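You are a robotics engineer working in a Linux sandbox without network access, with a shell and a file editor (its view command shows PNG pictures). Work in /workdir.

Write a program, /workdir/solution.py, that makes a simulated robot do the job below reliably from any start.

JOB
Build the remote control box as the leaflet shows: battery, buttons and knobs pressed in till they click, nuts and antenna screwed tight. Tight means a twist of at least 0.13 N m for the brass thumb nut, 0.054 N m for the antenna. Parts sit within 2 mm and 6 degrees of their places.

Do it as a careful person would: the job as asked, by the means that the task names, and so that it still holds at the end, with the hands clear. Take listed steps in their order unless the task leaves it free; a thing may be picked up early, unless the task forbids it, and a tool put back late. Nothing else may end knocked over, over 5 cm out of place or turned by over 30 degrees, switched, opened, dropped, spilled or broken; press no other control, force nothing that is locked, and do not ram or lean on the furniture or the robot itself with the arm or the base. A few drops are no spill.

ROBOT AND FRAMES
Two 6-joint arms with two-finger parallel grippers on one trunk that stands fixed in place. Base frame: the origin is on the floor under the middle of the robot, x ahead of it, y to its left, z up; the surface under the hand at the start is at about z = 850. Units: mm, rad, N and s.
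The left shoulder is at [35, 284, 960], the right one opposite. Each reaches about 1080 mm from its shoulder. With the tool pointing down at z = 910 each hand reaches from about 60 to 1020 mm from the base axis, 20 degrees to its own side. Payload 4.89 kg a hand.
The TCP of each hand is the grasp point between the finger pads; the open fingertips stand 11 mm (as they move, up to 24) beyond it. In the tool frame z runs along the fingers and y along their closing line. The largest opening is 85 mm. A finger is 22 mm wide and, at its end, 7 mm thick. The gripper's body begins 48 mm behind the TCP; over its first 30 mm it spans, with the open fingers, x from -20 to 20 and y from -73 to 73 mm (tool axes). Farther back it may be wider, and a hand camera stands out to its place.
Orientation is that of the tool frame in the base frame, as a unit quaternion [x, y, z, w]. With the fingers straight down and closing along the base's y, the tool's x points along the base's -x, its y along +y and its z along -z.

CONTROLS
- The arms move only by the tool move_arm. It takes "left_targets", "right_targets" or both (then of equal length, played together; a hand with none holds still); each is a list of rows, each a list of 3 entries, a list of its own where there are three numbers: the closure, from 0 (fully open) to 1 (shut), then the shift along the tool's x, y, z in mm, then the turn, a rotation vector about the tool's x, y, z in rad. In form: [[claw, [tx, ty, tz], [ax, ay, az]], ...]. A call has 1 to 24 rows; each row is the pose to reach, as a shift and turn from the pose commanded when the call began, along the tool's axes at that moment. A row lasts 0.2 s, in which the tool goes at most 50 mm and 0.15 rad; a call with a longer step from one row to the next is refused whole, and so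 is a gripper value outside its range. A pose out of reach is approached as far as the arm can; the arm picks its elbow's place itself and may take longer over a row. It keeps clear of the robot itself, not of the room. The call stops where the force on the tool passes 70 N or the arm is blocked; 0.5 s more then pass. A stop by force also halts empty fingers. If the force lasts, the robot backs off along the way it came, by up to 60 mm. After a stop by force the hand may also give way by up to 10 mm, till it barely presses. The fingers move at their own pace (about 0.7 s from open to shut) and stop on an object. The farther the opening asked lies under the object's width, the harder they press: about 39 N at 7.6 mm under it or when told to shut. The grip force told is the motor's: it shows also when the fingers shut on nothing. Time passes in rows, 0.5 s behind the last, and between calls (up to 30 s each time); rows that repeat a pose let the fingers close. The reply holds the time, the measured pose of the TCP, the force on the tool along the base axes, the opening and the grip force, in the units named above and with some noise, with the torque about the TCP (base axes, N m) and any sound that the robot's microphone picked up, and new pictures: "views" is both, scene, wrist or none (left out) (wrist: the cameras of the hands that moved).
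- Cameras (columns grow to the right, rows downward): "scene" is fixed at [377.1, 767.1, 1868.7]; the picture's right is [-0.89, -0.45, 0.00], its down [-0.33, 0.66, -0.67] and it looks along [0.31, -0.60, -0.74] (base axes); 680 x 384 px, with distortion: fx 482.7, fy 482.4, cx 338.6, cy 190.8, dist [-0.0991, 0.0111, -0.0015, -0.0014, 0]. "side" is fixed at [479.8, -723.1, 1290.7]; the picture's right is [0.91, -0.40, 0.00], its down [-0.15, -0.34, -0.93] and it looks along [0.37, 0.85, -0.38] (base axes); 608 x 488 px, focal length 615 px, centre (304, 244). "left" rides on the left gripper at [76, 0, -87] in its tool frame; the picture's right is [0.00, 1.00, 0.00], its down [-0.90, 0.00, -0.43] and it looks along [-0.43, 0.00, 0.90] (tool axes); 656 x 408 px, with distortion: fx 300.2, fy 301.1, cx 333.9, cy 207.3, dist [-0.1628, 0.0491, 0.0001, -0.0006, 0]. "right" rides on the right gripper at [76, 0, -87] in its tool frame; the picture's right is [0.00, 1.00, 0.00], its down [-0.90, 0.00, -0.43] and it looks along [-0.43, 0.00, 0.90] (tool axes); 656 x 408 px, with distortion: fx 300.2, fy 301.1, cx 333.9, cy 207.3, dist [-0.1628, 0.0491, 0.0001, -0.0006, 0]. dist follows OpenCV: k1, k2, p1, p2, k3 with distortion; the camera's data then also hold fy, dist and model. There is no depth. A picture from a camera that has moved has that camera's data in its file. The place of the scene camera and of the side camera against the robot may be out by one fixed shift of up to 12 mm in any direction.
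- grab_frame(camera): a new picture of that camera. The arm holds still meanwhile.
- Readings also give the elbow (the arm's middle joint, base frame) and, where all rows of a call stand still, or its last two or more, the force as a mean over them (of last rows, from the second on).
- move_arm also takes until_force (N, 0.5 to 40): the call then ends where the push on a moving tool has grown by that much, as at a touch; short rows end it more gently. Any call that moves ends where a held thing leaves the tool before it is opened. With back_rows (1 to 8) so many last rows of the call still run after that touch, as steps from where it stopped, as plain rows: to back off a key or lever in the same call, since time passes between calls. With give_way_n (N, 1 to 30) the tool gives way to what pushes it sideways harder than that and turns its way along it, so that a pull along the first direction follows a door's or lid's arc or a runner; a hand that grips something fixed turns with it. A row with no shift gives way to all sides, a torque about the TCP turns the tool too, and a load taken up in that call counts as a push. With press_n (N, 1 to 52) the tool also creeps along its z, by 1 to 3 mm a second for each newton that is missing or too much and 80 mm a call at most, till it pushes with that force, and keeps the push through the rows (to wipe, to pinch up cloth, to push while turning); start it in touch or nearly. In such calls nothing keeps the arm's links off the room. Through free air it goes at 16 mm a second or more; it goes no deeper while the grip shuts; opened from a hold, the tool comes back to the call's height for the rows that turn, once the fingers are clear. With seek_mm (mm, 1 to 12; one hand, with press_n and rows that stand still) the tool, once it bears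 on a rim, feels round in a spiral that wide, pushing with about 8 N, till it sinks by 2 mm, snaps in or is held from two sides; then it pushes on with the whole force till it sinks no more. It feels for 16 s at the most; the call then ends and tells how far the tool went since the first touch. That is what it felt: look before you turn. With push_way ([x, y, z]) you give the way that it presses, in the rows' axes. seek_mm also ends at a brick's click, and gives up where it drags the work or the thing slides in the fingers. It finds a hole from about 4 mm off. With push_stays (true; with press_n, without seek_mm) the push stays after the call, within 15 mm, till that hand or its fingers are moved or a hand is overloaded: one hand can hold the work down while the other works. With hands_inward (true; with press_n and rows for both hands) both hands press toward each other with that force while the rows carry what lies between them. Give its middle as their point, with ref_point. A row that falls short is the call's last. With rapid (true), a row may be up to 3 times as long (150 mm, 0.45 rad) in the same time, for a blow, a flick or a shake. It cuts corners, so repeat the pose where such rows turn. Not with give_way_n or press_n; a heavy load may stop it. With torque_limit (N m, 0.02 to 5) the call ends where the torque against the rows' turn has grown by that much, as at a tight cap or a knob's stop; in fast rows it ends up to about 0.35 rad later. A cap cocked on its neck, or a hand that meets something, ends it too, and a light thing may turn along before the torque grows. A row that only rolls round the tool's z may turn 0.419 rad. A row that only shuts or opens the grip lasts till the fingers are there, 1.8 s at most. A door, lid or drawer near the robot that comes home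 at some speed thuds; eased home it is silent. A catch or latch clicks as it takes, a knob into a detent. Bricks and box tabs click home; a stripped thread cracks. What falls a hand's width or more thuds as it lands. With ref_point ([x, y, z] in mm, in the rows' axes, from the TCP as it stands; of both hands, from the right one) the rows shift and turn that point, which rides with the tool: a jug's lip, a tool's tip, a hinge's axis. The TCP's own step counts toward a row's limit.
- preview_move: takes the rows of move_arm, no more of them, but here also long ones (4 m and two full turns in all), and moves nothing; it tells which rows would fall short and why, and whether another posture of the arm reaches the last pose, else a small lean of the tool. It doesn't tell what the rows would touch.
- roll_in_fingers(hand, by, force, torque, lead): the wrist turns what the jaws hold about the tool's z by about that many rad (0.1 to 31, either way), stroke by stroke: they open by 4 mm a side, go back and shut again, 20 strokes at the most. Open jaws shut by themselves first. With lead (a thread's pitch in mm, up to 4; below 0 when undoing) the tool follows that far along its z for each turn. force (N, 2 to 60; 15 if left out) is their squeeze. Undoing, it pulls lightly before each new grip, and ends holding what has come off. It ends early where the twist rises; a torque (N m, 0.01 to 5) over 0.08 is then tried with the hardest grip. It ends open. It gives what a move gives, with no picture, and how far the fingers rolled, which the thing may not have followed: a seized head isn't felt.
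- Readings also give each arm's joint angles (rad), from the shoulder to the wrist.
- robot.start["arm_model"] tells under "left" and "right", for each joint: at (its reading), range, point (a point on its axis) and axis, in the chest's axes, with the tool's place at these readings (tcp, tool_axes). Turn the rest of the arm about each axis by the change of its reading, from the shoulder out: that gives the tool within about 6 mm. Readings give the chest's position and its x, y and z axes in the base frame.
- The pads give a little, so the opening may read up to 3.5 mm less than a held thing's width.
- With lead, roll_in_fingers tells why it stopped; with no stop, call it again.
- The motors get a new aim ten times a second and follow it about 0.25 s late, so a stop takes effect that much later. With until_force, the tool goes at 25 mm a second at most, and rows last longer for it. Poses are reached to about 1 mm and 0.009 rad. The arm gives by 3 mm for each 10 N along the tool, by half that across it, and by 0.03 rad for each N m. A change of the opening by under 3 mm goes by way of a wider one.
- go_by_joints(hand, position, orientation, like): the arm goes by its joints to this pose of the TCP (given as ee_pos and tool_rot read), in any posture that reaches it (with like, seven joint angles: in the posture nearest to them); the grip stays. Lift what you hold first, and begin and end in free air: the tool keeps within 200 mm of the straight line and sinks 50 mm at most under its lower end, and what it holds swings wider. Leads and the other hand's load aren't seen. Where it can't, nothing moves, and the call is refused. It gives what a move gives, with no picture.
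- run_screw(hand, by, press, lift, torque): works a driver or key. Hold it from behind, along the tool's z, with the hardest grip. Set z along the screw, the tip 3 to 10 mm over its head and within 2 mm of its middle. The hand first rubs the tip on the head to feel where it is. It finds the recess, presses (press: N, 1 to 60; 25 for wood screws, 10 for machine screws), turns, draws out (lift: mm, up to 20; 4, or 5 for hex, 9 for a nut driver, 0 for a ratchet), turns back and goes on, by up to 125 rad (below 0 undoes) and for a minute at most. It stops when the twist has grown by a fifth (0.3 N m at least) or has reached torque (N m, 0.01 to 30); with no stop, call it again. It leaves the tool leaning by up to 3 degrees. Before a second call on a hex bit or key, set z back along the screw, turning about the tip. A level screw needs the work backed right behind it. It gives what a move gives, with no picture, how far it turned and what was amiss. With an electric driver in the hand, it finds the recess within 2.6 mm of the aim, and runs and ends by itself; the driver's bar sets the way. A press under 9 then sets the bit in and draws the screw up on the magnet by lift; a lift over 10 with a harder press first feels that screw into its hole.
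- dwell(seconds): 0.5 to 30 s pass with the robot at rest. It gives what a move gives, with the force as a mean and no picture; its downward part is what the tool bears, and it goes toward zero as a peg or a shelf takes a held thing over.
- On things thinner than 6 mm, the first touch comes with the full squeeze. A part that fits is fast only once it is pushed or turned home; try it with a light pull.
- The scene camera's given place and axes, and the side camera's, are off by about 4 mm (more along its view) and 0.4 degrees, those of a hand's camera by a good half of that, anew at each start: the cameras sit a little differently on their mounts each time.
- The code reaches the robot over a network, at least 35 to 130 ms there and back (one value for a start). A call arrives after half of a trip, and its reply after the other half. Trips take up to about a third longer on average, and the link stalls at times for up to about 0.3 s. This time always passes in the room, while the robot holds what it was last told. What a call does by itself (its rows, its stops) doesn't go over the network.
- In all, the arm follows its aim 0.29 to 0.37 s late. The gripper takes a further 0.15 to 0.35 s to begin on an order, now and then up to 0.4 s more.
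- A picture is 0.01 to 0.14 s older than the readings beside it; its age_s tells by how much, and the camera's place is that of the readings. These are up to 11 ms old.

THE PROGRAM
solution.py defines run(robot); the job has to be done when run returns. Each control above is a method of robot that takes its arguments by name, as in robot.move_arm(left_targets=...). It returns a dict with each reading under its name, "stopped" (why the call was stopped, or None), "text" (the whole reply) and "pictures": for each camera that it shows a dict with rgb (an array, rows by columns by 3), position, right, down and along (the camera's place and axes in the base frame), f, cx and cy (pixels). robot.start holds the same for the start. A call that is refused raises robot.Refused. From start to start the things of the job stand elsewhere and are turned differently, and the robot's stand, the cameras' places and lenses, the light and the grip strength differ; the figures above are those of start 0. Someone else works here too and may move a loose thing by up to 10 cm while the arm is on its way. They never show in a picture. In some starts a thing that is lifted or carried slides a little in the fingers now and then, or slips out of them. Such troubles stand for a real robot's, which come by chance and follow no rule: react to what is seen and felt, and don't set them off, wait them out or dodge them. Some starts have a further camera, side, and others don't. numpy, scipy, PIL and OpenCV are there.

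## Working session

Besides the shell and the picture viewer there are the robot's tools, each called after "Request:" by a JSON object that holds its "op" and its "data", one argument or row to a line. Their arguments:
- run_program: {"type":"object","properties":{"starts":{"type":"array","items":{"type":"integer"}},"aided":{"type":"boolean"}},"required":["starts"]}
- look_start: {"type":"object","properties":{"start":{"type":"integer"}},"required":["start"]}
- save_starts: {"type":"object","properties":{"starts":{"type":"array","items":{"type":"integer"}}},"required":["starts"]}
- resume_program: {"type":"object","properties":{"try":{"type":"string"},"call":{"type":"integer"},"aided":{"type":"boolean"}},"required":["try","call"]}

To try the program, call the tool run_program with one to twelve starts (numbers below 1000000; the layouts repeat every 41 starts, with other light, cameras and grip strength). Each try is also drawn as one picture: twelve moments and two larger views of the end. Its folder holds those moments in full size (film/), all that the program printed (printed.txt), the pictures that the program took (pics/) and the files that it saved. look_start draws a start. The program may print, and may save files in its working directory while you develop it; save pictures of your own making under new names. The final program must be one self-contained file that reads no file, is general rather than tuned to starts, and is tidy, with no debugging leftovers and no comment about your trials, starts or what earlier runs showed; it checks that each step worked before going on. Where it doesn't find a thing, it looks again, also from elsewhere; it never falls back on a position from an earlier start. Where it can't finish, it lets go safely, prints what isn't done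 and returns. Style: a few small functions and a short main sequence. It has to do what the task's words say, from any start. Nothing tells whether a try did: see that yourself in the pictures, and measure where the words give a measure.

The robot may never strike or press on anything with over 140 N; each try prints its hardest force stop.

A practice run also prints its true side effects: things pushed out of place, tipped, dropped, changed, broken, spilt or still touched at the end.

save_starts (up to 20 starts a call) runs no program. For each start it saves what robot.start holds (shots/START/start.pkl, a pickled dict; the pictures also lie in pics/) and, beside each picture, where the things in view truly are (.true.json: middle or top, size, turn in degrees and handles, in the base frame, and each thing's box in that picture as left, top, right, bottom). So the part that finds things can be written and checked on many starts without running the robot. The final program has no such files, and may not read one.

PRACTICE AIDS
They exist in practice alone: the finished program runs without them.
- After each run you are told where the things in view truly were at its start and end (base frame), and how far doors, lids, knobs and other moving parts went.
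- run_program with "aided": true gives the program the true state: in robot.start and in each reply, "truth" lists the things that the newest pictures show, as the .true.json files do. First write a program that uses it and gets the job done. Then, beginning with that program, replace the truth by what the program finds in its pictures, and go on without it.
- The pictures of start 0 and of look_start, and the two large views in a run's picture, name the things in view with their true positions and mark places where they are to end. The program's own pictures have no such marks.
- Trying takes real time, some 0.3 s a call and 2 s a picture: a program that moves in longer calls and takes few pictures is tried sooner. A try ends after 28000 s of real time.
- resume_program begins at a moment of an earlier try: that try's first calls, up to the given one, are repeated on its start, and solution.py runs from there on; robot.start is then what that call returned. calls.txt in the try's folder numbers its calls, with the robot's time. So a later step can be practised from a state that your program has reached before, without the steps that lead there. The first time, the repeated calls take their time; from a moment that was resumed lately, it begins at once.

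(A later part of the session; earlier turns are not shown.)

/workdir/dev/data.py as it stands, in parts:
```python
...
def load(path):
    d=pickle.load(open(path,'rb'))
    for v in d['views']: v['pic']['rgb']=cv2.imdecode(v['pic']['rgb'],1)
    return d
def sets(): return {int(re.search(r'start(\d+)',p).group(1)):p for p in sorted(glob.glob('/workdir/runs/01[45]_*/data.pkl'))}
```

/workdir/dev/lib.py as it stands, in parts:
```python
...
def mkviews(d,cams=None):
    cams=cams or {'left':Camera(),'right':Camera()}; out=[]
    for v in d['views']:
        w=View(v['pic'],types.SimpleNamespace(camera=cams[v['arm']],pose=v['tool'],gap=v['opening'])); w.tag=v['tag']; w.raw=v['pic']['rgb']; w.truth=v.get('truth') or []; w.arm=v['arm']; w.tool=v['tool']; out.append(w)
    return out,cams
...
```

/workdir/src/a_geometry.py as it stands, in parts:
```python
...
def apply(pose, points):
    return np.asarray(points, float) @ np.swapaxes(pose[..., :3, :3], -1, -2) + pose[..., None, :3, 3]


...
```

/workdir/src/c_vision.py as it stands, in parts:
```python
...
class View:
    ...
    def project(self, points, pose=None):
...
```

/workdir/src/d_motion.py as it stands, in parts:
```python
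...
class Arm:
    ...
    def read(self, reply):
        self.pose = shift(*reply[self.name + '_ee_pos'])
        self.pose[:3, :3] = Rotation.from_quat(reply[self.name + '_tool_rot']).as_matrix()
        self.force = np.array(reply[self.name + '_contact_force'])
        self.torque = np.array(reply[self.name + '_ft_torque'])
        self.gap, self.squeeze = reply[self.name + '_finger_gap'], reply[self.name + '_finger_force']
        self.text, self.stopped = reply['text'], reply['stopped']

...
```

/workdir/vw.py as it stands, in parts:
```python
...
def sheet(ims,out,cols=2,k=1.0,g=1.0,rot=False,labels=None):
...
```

View /workdir/v/s.png

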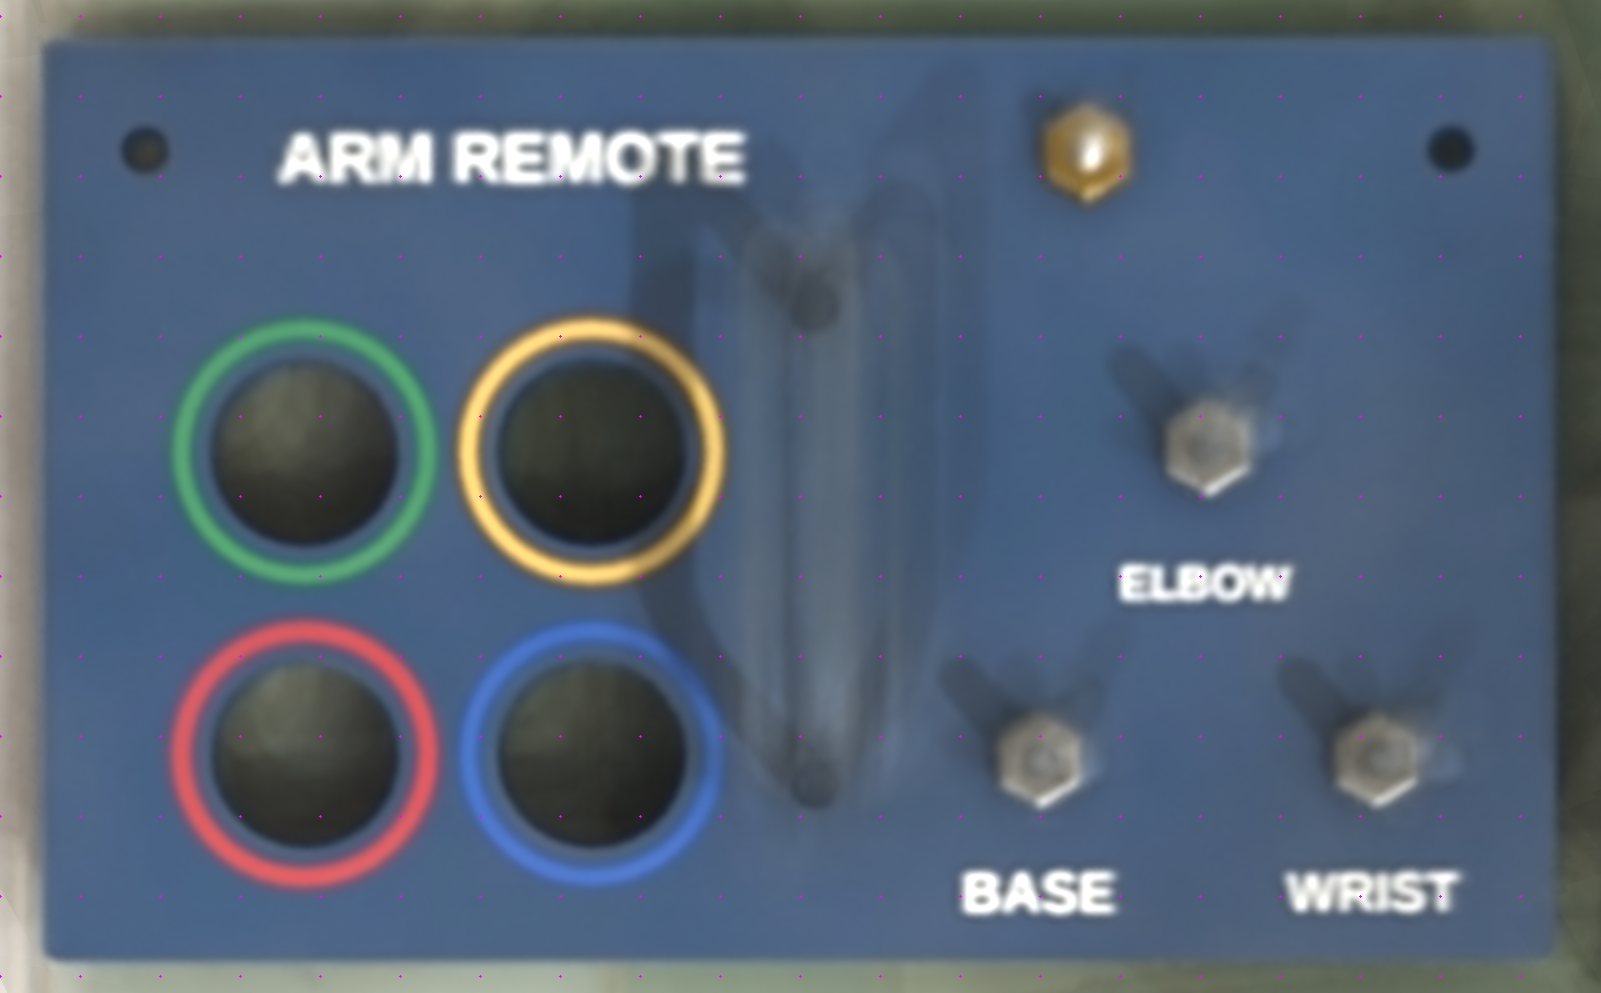

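```bash
cd /workdir && cat > /tmp/t.py <<'E'
exec(open('/workdir/dev/shape.py').read())
D={s:load(p) for s,p in sets().items()}; PO=pickle.load(open('dev/poses.pkl','rb'))
ims=[];lab=[]
k=5
Y,Z=np.meshgrid(np.arange(36*k,66*k)/k,np.arange(-32*k,16*k)/k)
for s,d in D.items():
    vs,cams=mkviews(dict(views=d['views'][:13]))
    for n in cams: cams[n].offset,cams[n].information=PO[s]['cams'][n]
    for n in('left','right'):
      row=[]
      for sg in (-1,1):
        A=[]
        for v in vs:
            if v.arm==n:
                u=v.project(apply(v.tool,np.stack([0*Y+11,sg*Y,Z],-1))).astype(np.float32); A.append(cv2.remap(v.raw,u[...,0],u[...,1],cv2.INTER_CUBIC))
        im=np.mean(A,0).astype(np.uint8)
        im[:,int((42.5-36)*k)]=(255,0,0); im[int(43*k),:]=(255,0,0)
        row.append(im[:,::-1] if sg<0 else im)
      ims.append(np.hstack(row)); lab.append(f'{s}{n[0]}')
sheet(ims,'v/s.png',5,1,0.6,False,lab)
E
time python3 /tmp/t.py
```

```text
real	0m9.730s
user	0m9.004s
sys	0m0.834s
```

View /workdir/v/s.png

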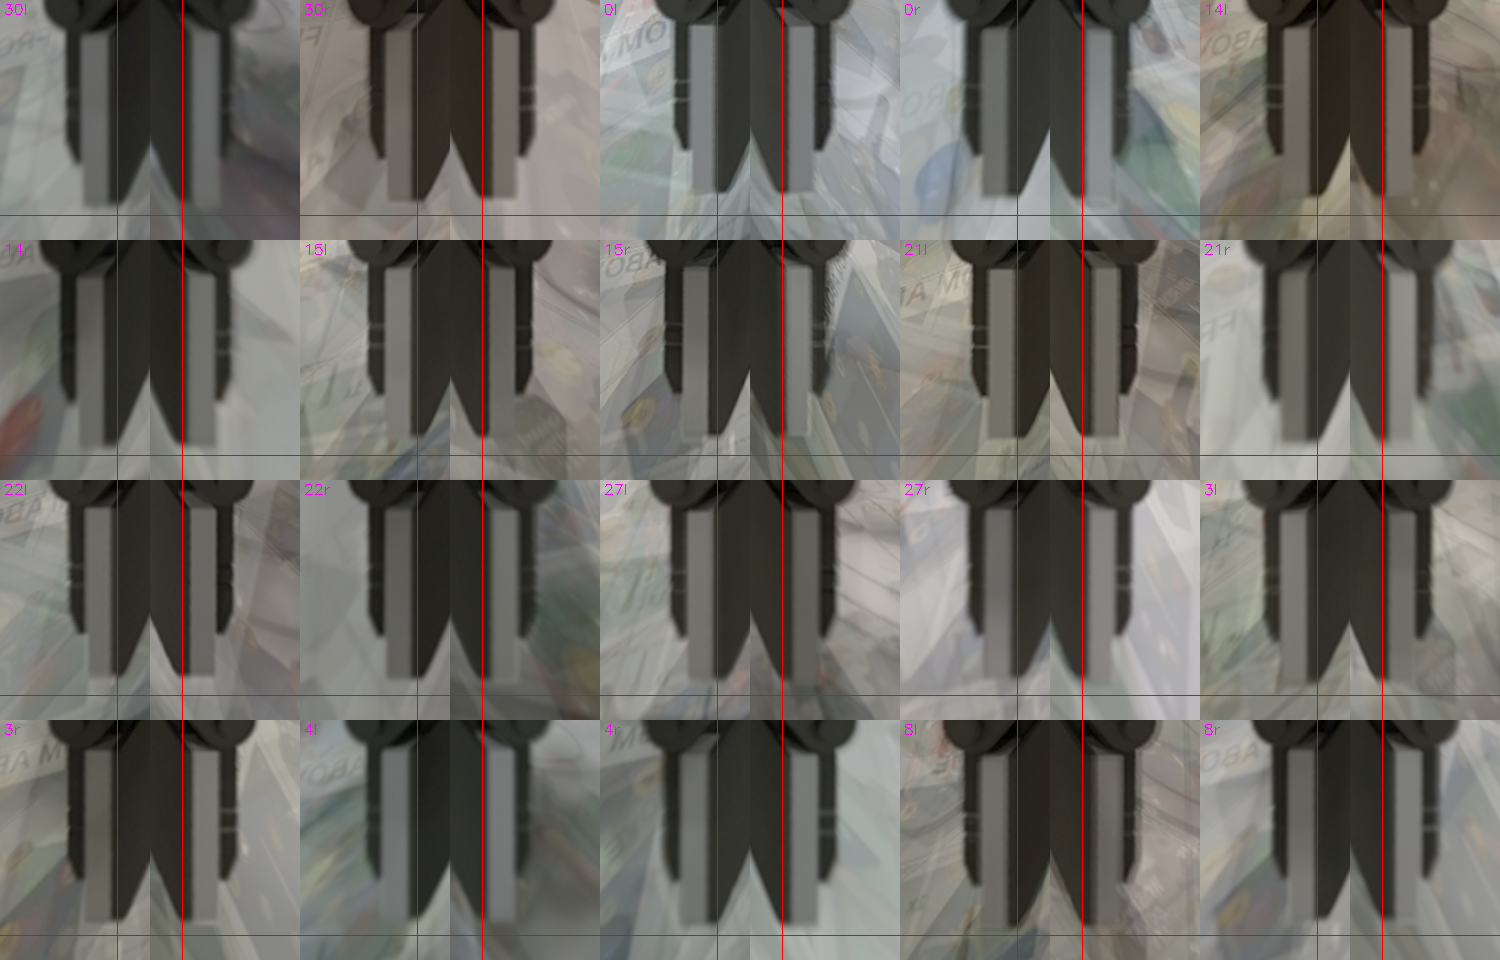

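```bash
cd /workdir && ls && cat src/a_geometry.py src/b_shapes.py
```

```text
dev
pics
runs
shots
solution.py
src
start0
tab.py
v
vw.py
"""Build the remote control box: battery, panel, thumb nuts, buttons, knobs and antenna.

Lengths are in mm and angles in degrees. A pose is a 4 x 4 matrix in the robot's base frame.
Things are modelled as convex pieces; the same models serve to find them in the pictures and to
keep the hands clear of them.
"""
import functools
import itertools

import cv2
import numpy as np
from scipy import ndimage
from scipy.linalg import block_diag
from scipy.spatial import ConvexHull
from scipy.spatial.transform import Rotation

TABLE = 850.0
UP = np.array([0.0, 0.0, 1.0])


class Trouble(Exception):
    """A step did not work."""


# ---------------------------------------------------------------- geometry

def shift(x=0.0, y=0.0, z=0.0):
    pose = np.eye(4)
    pose[:3, 3] = x, y, z
    return pose


def turn(vector):
    """Pose (or poses) turned by a rotation vector (or vectors)."""
    vector = np.asarray(vector, float)
    pose = np.tile(np.eye(4), vector.shape[:-1] + (1, 1))
    pose[..., :3, :3] = Rotation.from_rotvec(vector, degrees=True).as_matrix()
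    return pose


def nudge(change):
    """Pose (or poses) from a shift followed by a rotation vector."""
    pose = turn(np.asarray(change)[..., 3:6])
    pose[..., :3, 3] = np.asarray(change)[..., :3]
    return pose


def spin(angle):
    return turn(np.multiply.outer(angle, UP))


def pitch(angle):
    return turn(np.multiply.outer(angle, [0, 1, 0]))


def apply(pose, points):
    return np.asarray(points, float) @ np.swapaxes(pose[..., :3, :3], -1, -2) + pose[..., None, :3, 3]


def place_of(pose):
    return pose[..., :3, 3]


def tilt_of(pose):
    """How far the z axis leans from the vertical, up or down."""
    return np.degrees(np.arccos(np.clip(np.abs(pose[..., 2, 2]), 0, 1)))


def rotation_of(pose):
    return Rotation.from_matrix(pose[..., :3, :3]).as_rotvec(degrees=True)


def raised(pose, height):
    return shift(z=height) @ pose


def unit(vector):
    return vector / np.linalg.norm(vector, axis=-1, keepdims=True)


def distance(a, b):
    return np.linalg.norm(np.subtract(a, b), axis=-1)


def grid(*ranges):
    return np.array(list(itertools.product(*ranges)), float)


def lathe(*profile, at=(0, 0)):
    """Corners of a round piece; the profile is a list of (radius, height)."""
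    angles = np.linspace(0, 2 * np.pi, 24, endpoint=False)
    return np.array([(at[0] + r * np.cos(a), at[1] + r * np.sin(a), z) for r, z in profile for a in angles])


DOWN = pitch(180)


# ---------------------------------------------------------------- shapes
# A shape is a list of convex pieces, each with the colour that sets it off (None: no outline to look
# for). Pieces without thickness are marks on a face. A shape's origin is the middle of its foot; the
# panel's is the middle of its face, and the case's lies on the table.

RINGS = {'yellow': (-26, 6), 'blue': (-26, -32), 'green': (-62, 6), 'red': (-62, -32)}
SHAFTS = [(51, 6), (30, -32), (72, -32)]
STUDS = [(-82, 43), (82, 43)]
POST = (36, 43)


def button(colour):
    return [(colour, lathe((11, 0), (12, 1), (12, 20))), (colour, lathe((14, 20), (14, 23))),
            (colour, lathe((11, 23), (11, 26.5), (9.5, 28)))]


SHAPES = {
    **{colour + ' button': button(colour) for colour in RINGS},
    'nut': [('yellow', lathe((10, 0), (10, 12)))],
    'knob': [('dark', lathe((10, 0), (10, 16))), ('light', lathe((8, 16.1)))],
    'antenna': [('yellow', lathe((7.5, 0), (7.5, 16))), ('black', lathe((5, 16), (4, 62), (2, 65)))],
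    'battery': [('red', grid([-23, -11], [-13.2, 13.2], [0, 17.5])), ('red', grid([-23, -11], [-13.2, 13.2], [17.6])),
                ('white', grid([-11, 24], [-13.2, 13.2], [0, 17.5]))],
    'panel': [('navy', grid([-95, 95], [-58, 58], [-3, 0])),
              *[(colour, lathe((16.3, 0.1), at=at)) for colour, at in RINGS.items()],
              *[('not ' + colour, lathe((14.3, 0.1), at=at)) for colour, at in RINGS.items()],
              ('light', grid([-65, -7], [39, 45], [0.1])), ('light', grid([40, 60], [-13.5, -8.5], [0.1])),
              ('light', grid([20, 40], [-52, -46], [0.1])), ('light', grid([60, 82], [-52, -46], [0.1])),
              *[('dark', lathe((3, 0.1), at=at)) for at in STUDS],
              (None, grid([-1, 5], [-36, 26], [0, 27])), (None, lathe((6, 0), (4, 8), at=POST)),
              *[(None, lathe((7, 0), (3, 14.5), at=at)) for at in SHAFTS]],
    'case': [('green', grid([-80, -14], [-44, 26], [14, 16])), ('red', grid([7, 13], [-22, 6], [12, 28])),
             ('dark', grid([13, 67], [-24, 8], [12, 20])),
             *[piece for x, y in (([-95, 95], [-58, -55]), ([-95, 95], [55, 58]), ([-95, -92], [-58, 58]), ([92, 95], [-58, 58]))
               for piece in ((None, grid(x, y, [9, 53.9])), ('light', grid(x, y, [54])))],
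             *[(None, grid([x - 10, x + 10], [y - 10, y + 12], [12, 54])) for x, y in STUDS],
             *[(None, lathe((2.5, 54), (2.5, 63), at=at)) for at in STUDS],
             (None, grid([-92, 92], [-55, 55], [9, 12]))],
    'board': [('greenish', grid([-312, 312], [-92, 92], [0, 9]))],
}
```

```bash
cd /workdir && cat src/c_vision.py
```

```text
# ---------------------------------------------------------------- seeing

def strength(colour, rgb):
    """How strongly each pixel shows a colour; a clear edge steps by about 1."""
    if colour.startswith('not '):
        return -strength(colour[4:], rgb)
    r, g, b = np.moveaxis(rgb, -1, 0)
    total = r + g + b + 25
    return {'red': lambda: 5 * (r - np.maximum(g, b)) / total,
            'green': lambda: 9 * (g - np.maximum(r, b)) / total,
            'greenish': lambda: 25 * (g - (r + b) / 2) / total - 15 * np.abs(r - b) / total,
            'blue': lambda: 6 * (b - np.maximum(r, g)) / total,
            'navy': lambda: 6 * (b - r) / total,
            'yellow': lambda: 7 * (np.minimum(r, g) - b) / total,
            'light': lambda: 2.5 * np.log(total),
            'dark': lambda: -2 * np.log(total),
            'black': lambda: -np.log(total) - 20 * (g - (r + b) / 2) / total,
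            'white': lambda: 2 * np.log(total)}[colour]()


class Camera:
    """What is known of how a camera sits off its given place: a shift and a turn, and their information matrix."""

    def __init__(self):
        self.offset = np.zeros(6)
        self.information = np.diag(1 / np.repeat([2.0, 0.2], 3) ** 2)


class View:
    """A picture with its camera."""

    def __init__(self, picture, arm=None):
        self.camera = arm.camera if arm else Camera()
        self.given = shift(*picture['position'])
        self.given[:3, :3] = Rotation.from_matrix(np.column_stack([picture[k] for k in ('right', 'down', 'along')])).as_matrix()
        self.focal = np.array([picture['f'], picture.get('fy', picture['f'])])
        self.middle = np.array([picture['cx'], picture['cy']])
        self.distortion = picture.get('dist', np.zeros(5))
        rgb = cv2.GaussianBlur(picture['rgb'].astype(np.float32), (0, 0), 0.7)
        pixels = rgb[::4, ::4].reshape(-1, 3) + 1
        grey = pixels[(np.ptp(pixels, axis=1) < 0.3 * pixels.max(1)) & (pixels.max(1) < 245) & (pixels.sum(1) > np.median(pixels.sum(1)))]
        white = np.median(grey / grey.mean(1, keepdims=True), axis=0) if len(grey) else np.ones(3)
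        self.rgb, self.maps = (rgb / white).astype(np.float32), {}
        self.free = np.zeros(rgb.shape[:2], np.uint8)
        self.free[3:-3, 3:-3] = 1
        if arm:
            self.hide_hand(arm.pose, arm.gap)

    def hide_hand(self, tool, gap):
        tip, half = tip_length(gap) + 1.5, gap / 2
        for side in ([1, 1, 1], [1, -1, 1]):
            finger = np.vstack([grid([-12, 12], [half - 1, half + 10], [tip]), grid([-12, 12], [half - 1, half + 16], [tip - 40])])
            link = np.vstack([grid([-15, 15], [half - 1, half + 33], [tip - 36]), grid([-21, 21], [0, 75], [-50])])
            for piece in (finger, link):
                cv2.fillConvexPoly(self.free, cv2.convexHull(self.project(apply(tool, piece * side)).astype(np.int32)), 0)

    @property
    def pose(self):
        return self.given @ nudge(self.camera.offset)

    def project(self, points, pose=None):
        local = apply(np.linalg.inv(self.pose if pose is None else pose), points)
        x, y = np.moveaxis(local[..., :2] / np.maximum(local[..., 2:], 1), -1, 0)
        k1, k2, p1, p2, k3 = self.distortion
        r = np.minimum(x * x + y * y, 3)
        bulge = 1 + r * (k1 + r * (k2 + r * k3))
        bent = np.stack([x * bulge + 2 * p1 * x * y + p2 * (r + 2 * x * x), y * bulge + p1 * (r + 2 * y * y) + 2 * p2 * x * y], -1)
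        return bent * self.focal + self.middle

    def sees(self, pixels):
        return ndimage.map_coordinates(self.free, [pixels[..., 1], pixels[..., 0]], order=0) > 0

    def sample(self, colour, pixels):
        if colour not in self.maps:
            self.maps[colour] = strength(colour, self.rgb)
        return ndimage.map_coordinates(self.maps[colour], [pixels[..., 1], pixels[..., 0]], order=1, mode='nearest')


def is_flat(corners):
    return np.ptp(corners[:, 2]) == 0


@functools.cache
def solids(kind):
    """The solid pieces of a shape as (index, colour, bounding planes)."""
    return [(index, colour, np.unique(ConvexHull(corners).equations.round(5), axis=0))
            for index, (colour, corners) in enumerate(SHAPES[kind]) if not is_flat(corners)]


def crossing(planes, origins, ways):
    """Where lines enter and leave a convex piece; they miss it where the first is not the smaller."""
    rate = ways @ planes[:, :3].T + 1e-9
    at = -(origins @ planes[:, :3].T + planes[:, 3]) / rate
    return np.where(rate < 0, at, -np.inf).max(-1), np.where(rate > 0, at, np.inf).min(-1)


def outline(kind, pose, view):
    """Yield for each coloured piece the points of its visible outline, and points just outside these."""
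    eye = place_of(np.linalg.inv(pose) @ view.pose)
    for index, (colour, corners) in enumerate(SHAPES[kind]):
        if colour is None or (is_flat(corners) and unit(eye - corners[0])[2] < 0.2):
            continue
        local = apply(np.linalg.inv(view.pose) @ pose, corners)
        order = cv2.convexHull((local[:, :2] / local[:, 2:]).astype(np.float32), returnPoints=False).ravel()
        loop = corners[np.append(order, order[0])]
        run = np.append(0, np.cumsum(distance(loop[1:], loop[:-1])))
        count = int(np.clip(run[-1] / 2.5, 12, 90))
        at = (np.arange(count) + 0.5) * run[-1] / count
        edge = np.searchsorted(run, at) - 1
        tangents = unit(loop[edge + 1] - loop[edge])
        points = loop[edge] + tangents * (at - run[edge])[:, None]
        outside = points + 0.6 * unit(np.cross(tangents, points - eye))
        shown = np.ones(count, bool)
        for other, its_colour, planes in solids(kind):
            if other != index:
                enter, leave = crossing(planes, eye, outside - eye)
                shown &= (enter >= leave) | ((enter > 0.992) & (its_colour != colour))
        yield colour, points[shown], outside[shown]


def find_edges(kind, pose, view, reach, masked=True):
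    """Look for the shape's outline within so many pixels. Returns its points, their normals in the
    picture, the pixels where the edge was found and how clear it is there."""
    found = [np.zeros((0, 9))]
    offsets = np.arange(-reach - 1.5, reach + 1.6, 0.5)
    for colour, points, outside in outline(kind, pose, view):
        pixels, beyond = view.project(apply(pose, np.stack([points, outside])))
        normals = unit(beyond - pixels)
        profile = view.sample(colour, pixels[:, None] + normals[:, None] * offsets[:, None])
        steps = profile[:, :-6] - profile[:, 6:]
        steps = np.abs(steps) if colour == 'white' else steps
        rows, best = np.arange(len(steps)), (steps * np.exp(-(offsets[3:-3] / reach) ** 2 / 2))[:, 1:-1].argmax(1) + 1
        near = np.maximum(steps - 0.7 * steps[rows, best, None], 0) * (np.abs(np.arange(steps.shape[1]) - best[:, None]) < 4)
        offset = (near * offsets[3:-3]).sum(1) / (near.sum(1) + 1e-9)
        rows = np.column_stack([points, normals, pixels + normals * offset[:, None], np.clip(steps[rows, best], 0, 1), offset])
        found.append(rows[view.sees(pixels)] if masked else rows)
    found = np.vstack(found)
    return found[:, :3], found[:, 3:5], found[:, 5:7], found[:, 7], found[:, 8]


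def fit(kind, pose, views, freedom, reaches=(8, 5, 3, 2, 2), calibrate=False, masked=True):
    """Move a shape until its outline lies on the edges in the views. `freedom` says how far the pose may
    be off along and about its own axes. With `calibrate` the camera's offset is refined too."""
    camera, change = views[0].camera, np.zeros(12)
    prior = block_diag(np.diag(1 / np.maximum(freedom, 1e-3) ** 2), camera.information)
    size, offset = 12 if calibrate else 6, camera.offset.copy()
    for reach in reaches:
        information, pull = prior[:size, :size].copy(), -(prior @ change)[:size]
        trials = change + np.vstack([np.zeros(12), 0.01 * np.eye(12)[:size]])
        for view in views:
            points, normals, pixels, clear, miss = find_edges(kind, pose @ nudge(change), view, reach, masked)
            cameras = view.given @ nudge(offset + trials[:, 6:]) if calibrate else view.pose
            errors = ((view.project(apply(pose @ nudge(trials), points), cameras) - pixels) * normals).sum(-1)
            slopes = (errors[1:] - errors[0]) / 0.01
            weights = clear ** 2 / (1 + (3 * miss / reach) ** 2)
            information += slopes * weights @ slopes.T
            pull -= slopes * weights @ errors[0]
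        change[:size] += np.linalg.solve(information, pull)
        if calibrate:
            camera.offset = offset + change[6:]
    if calibrate:
        camera.information = np.linalg.inv(np.linalg.inv(information)[6:, 6:])
    return pose @ nudge(change)


def support(kind, pose, views, masked=True):
    """The share of the shape's outline that the views bear out."""
    clear, miss = np.hstack([find_edges(kind, pose, view, 3, masked)[3:] for view in views])
    return float((clear * np.exp(-(miss / 1.3) ** 2)).sum() / max(len(clear), 15))


def search(kind, colour, views, area, yaws=(0,), hidden=(), cell=2.0):
    """Slide the shape's pieces of one colour over the views as seen from above. The area is a pose at the
    height of the shape's origin and half its sides. Returns (score, pose) of each peak, the best first."""
    centre, sides = area
    corners = np.vstack([piece for its_colour, piece in SHAPES[kind] if its_colour == colour])
    radius = distance(corners[:, :2], 0).max() + 4 * cell
    x, y = np.meshgrid(*[np.arange(-side - radius, side + radius, cell) for side in sides])
    points = apply(centre, np.stack([x, y, 0 * x + np.quantile(corners[:, 2], 0.6)], -1))
    total, count = np.zeros((2, *x.shape), np.float32)
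    for view in views:
        pixels, eye = view.project(points), place_of(view.pose)
        seen = view.sees(pixels)
        for thing in hidden:
            back = np.linalg.inv(thing.pose)
            for _, _, planes in solids(thing.kind):
                enter, leave = crossing(planes, apply(back, [eye]), (points[seen] - eye) @ thing.pose[:3, :3])
                seen[seen] = (enter >= leave) | (enter > 1)
        values = view.sample(colour, pixels)
        total += seen * (values if colour in ('light', 'dark') else np.clip(values, 0, 1))
        count += seen
    image, seen = total / np.maximum(count, 1), (count > 0).astype(np.float32)
    half, scores = int(radius / cell), []
    for yaw in yaws:
        inside = np.zeros((2 * half + 1,) * 2, np.float32)
        cv2.fillConvexPoly(inside, cv2.convexHull(np.rint(apply(spin(yaw), corners)[:, :2] / cell + half).astype(np.int32)), 1)
        around = cv2.dilate(inside, cv2.getStructuringElement(cv2.MORPH_ELLIPSE, (7, 7))) - inside
        (sum_in, seen_in), (sum_out, seen_out) = [[cv2.filter2D(layer, -1, mask / mask.sum()) for layer in (image, seen)] for mask in (inside, around)]
        scores.append((sum_in / (seen_in + 1e-3) - sum_out / (seen_out + 1e-3)) * np.minimum(1, 1.5 * np.minimum(seen_in, seen_out)))
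    score, which = np.max(scores, 0) * (np.abs(x) <= sides[0]) * (np.abs(y) <= sides[1]), np.argmax(scores, 0)
    peaks = zip(*np.nonzero((score == ndimage.maximum_filter(score, 11)) & (score > 0.1)))
    return sorted([(score[p], centre @ shift(x[p], y[p]) @ spin(yaws[which[p]])) for p in peaks], key=lambda peak: -peak[0])
```

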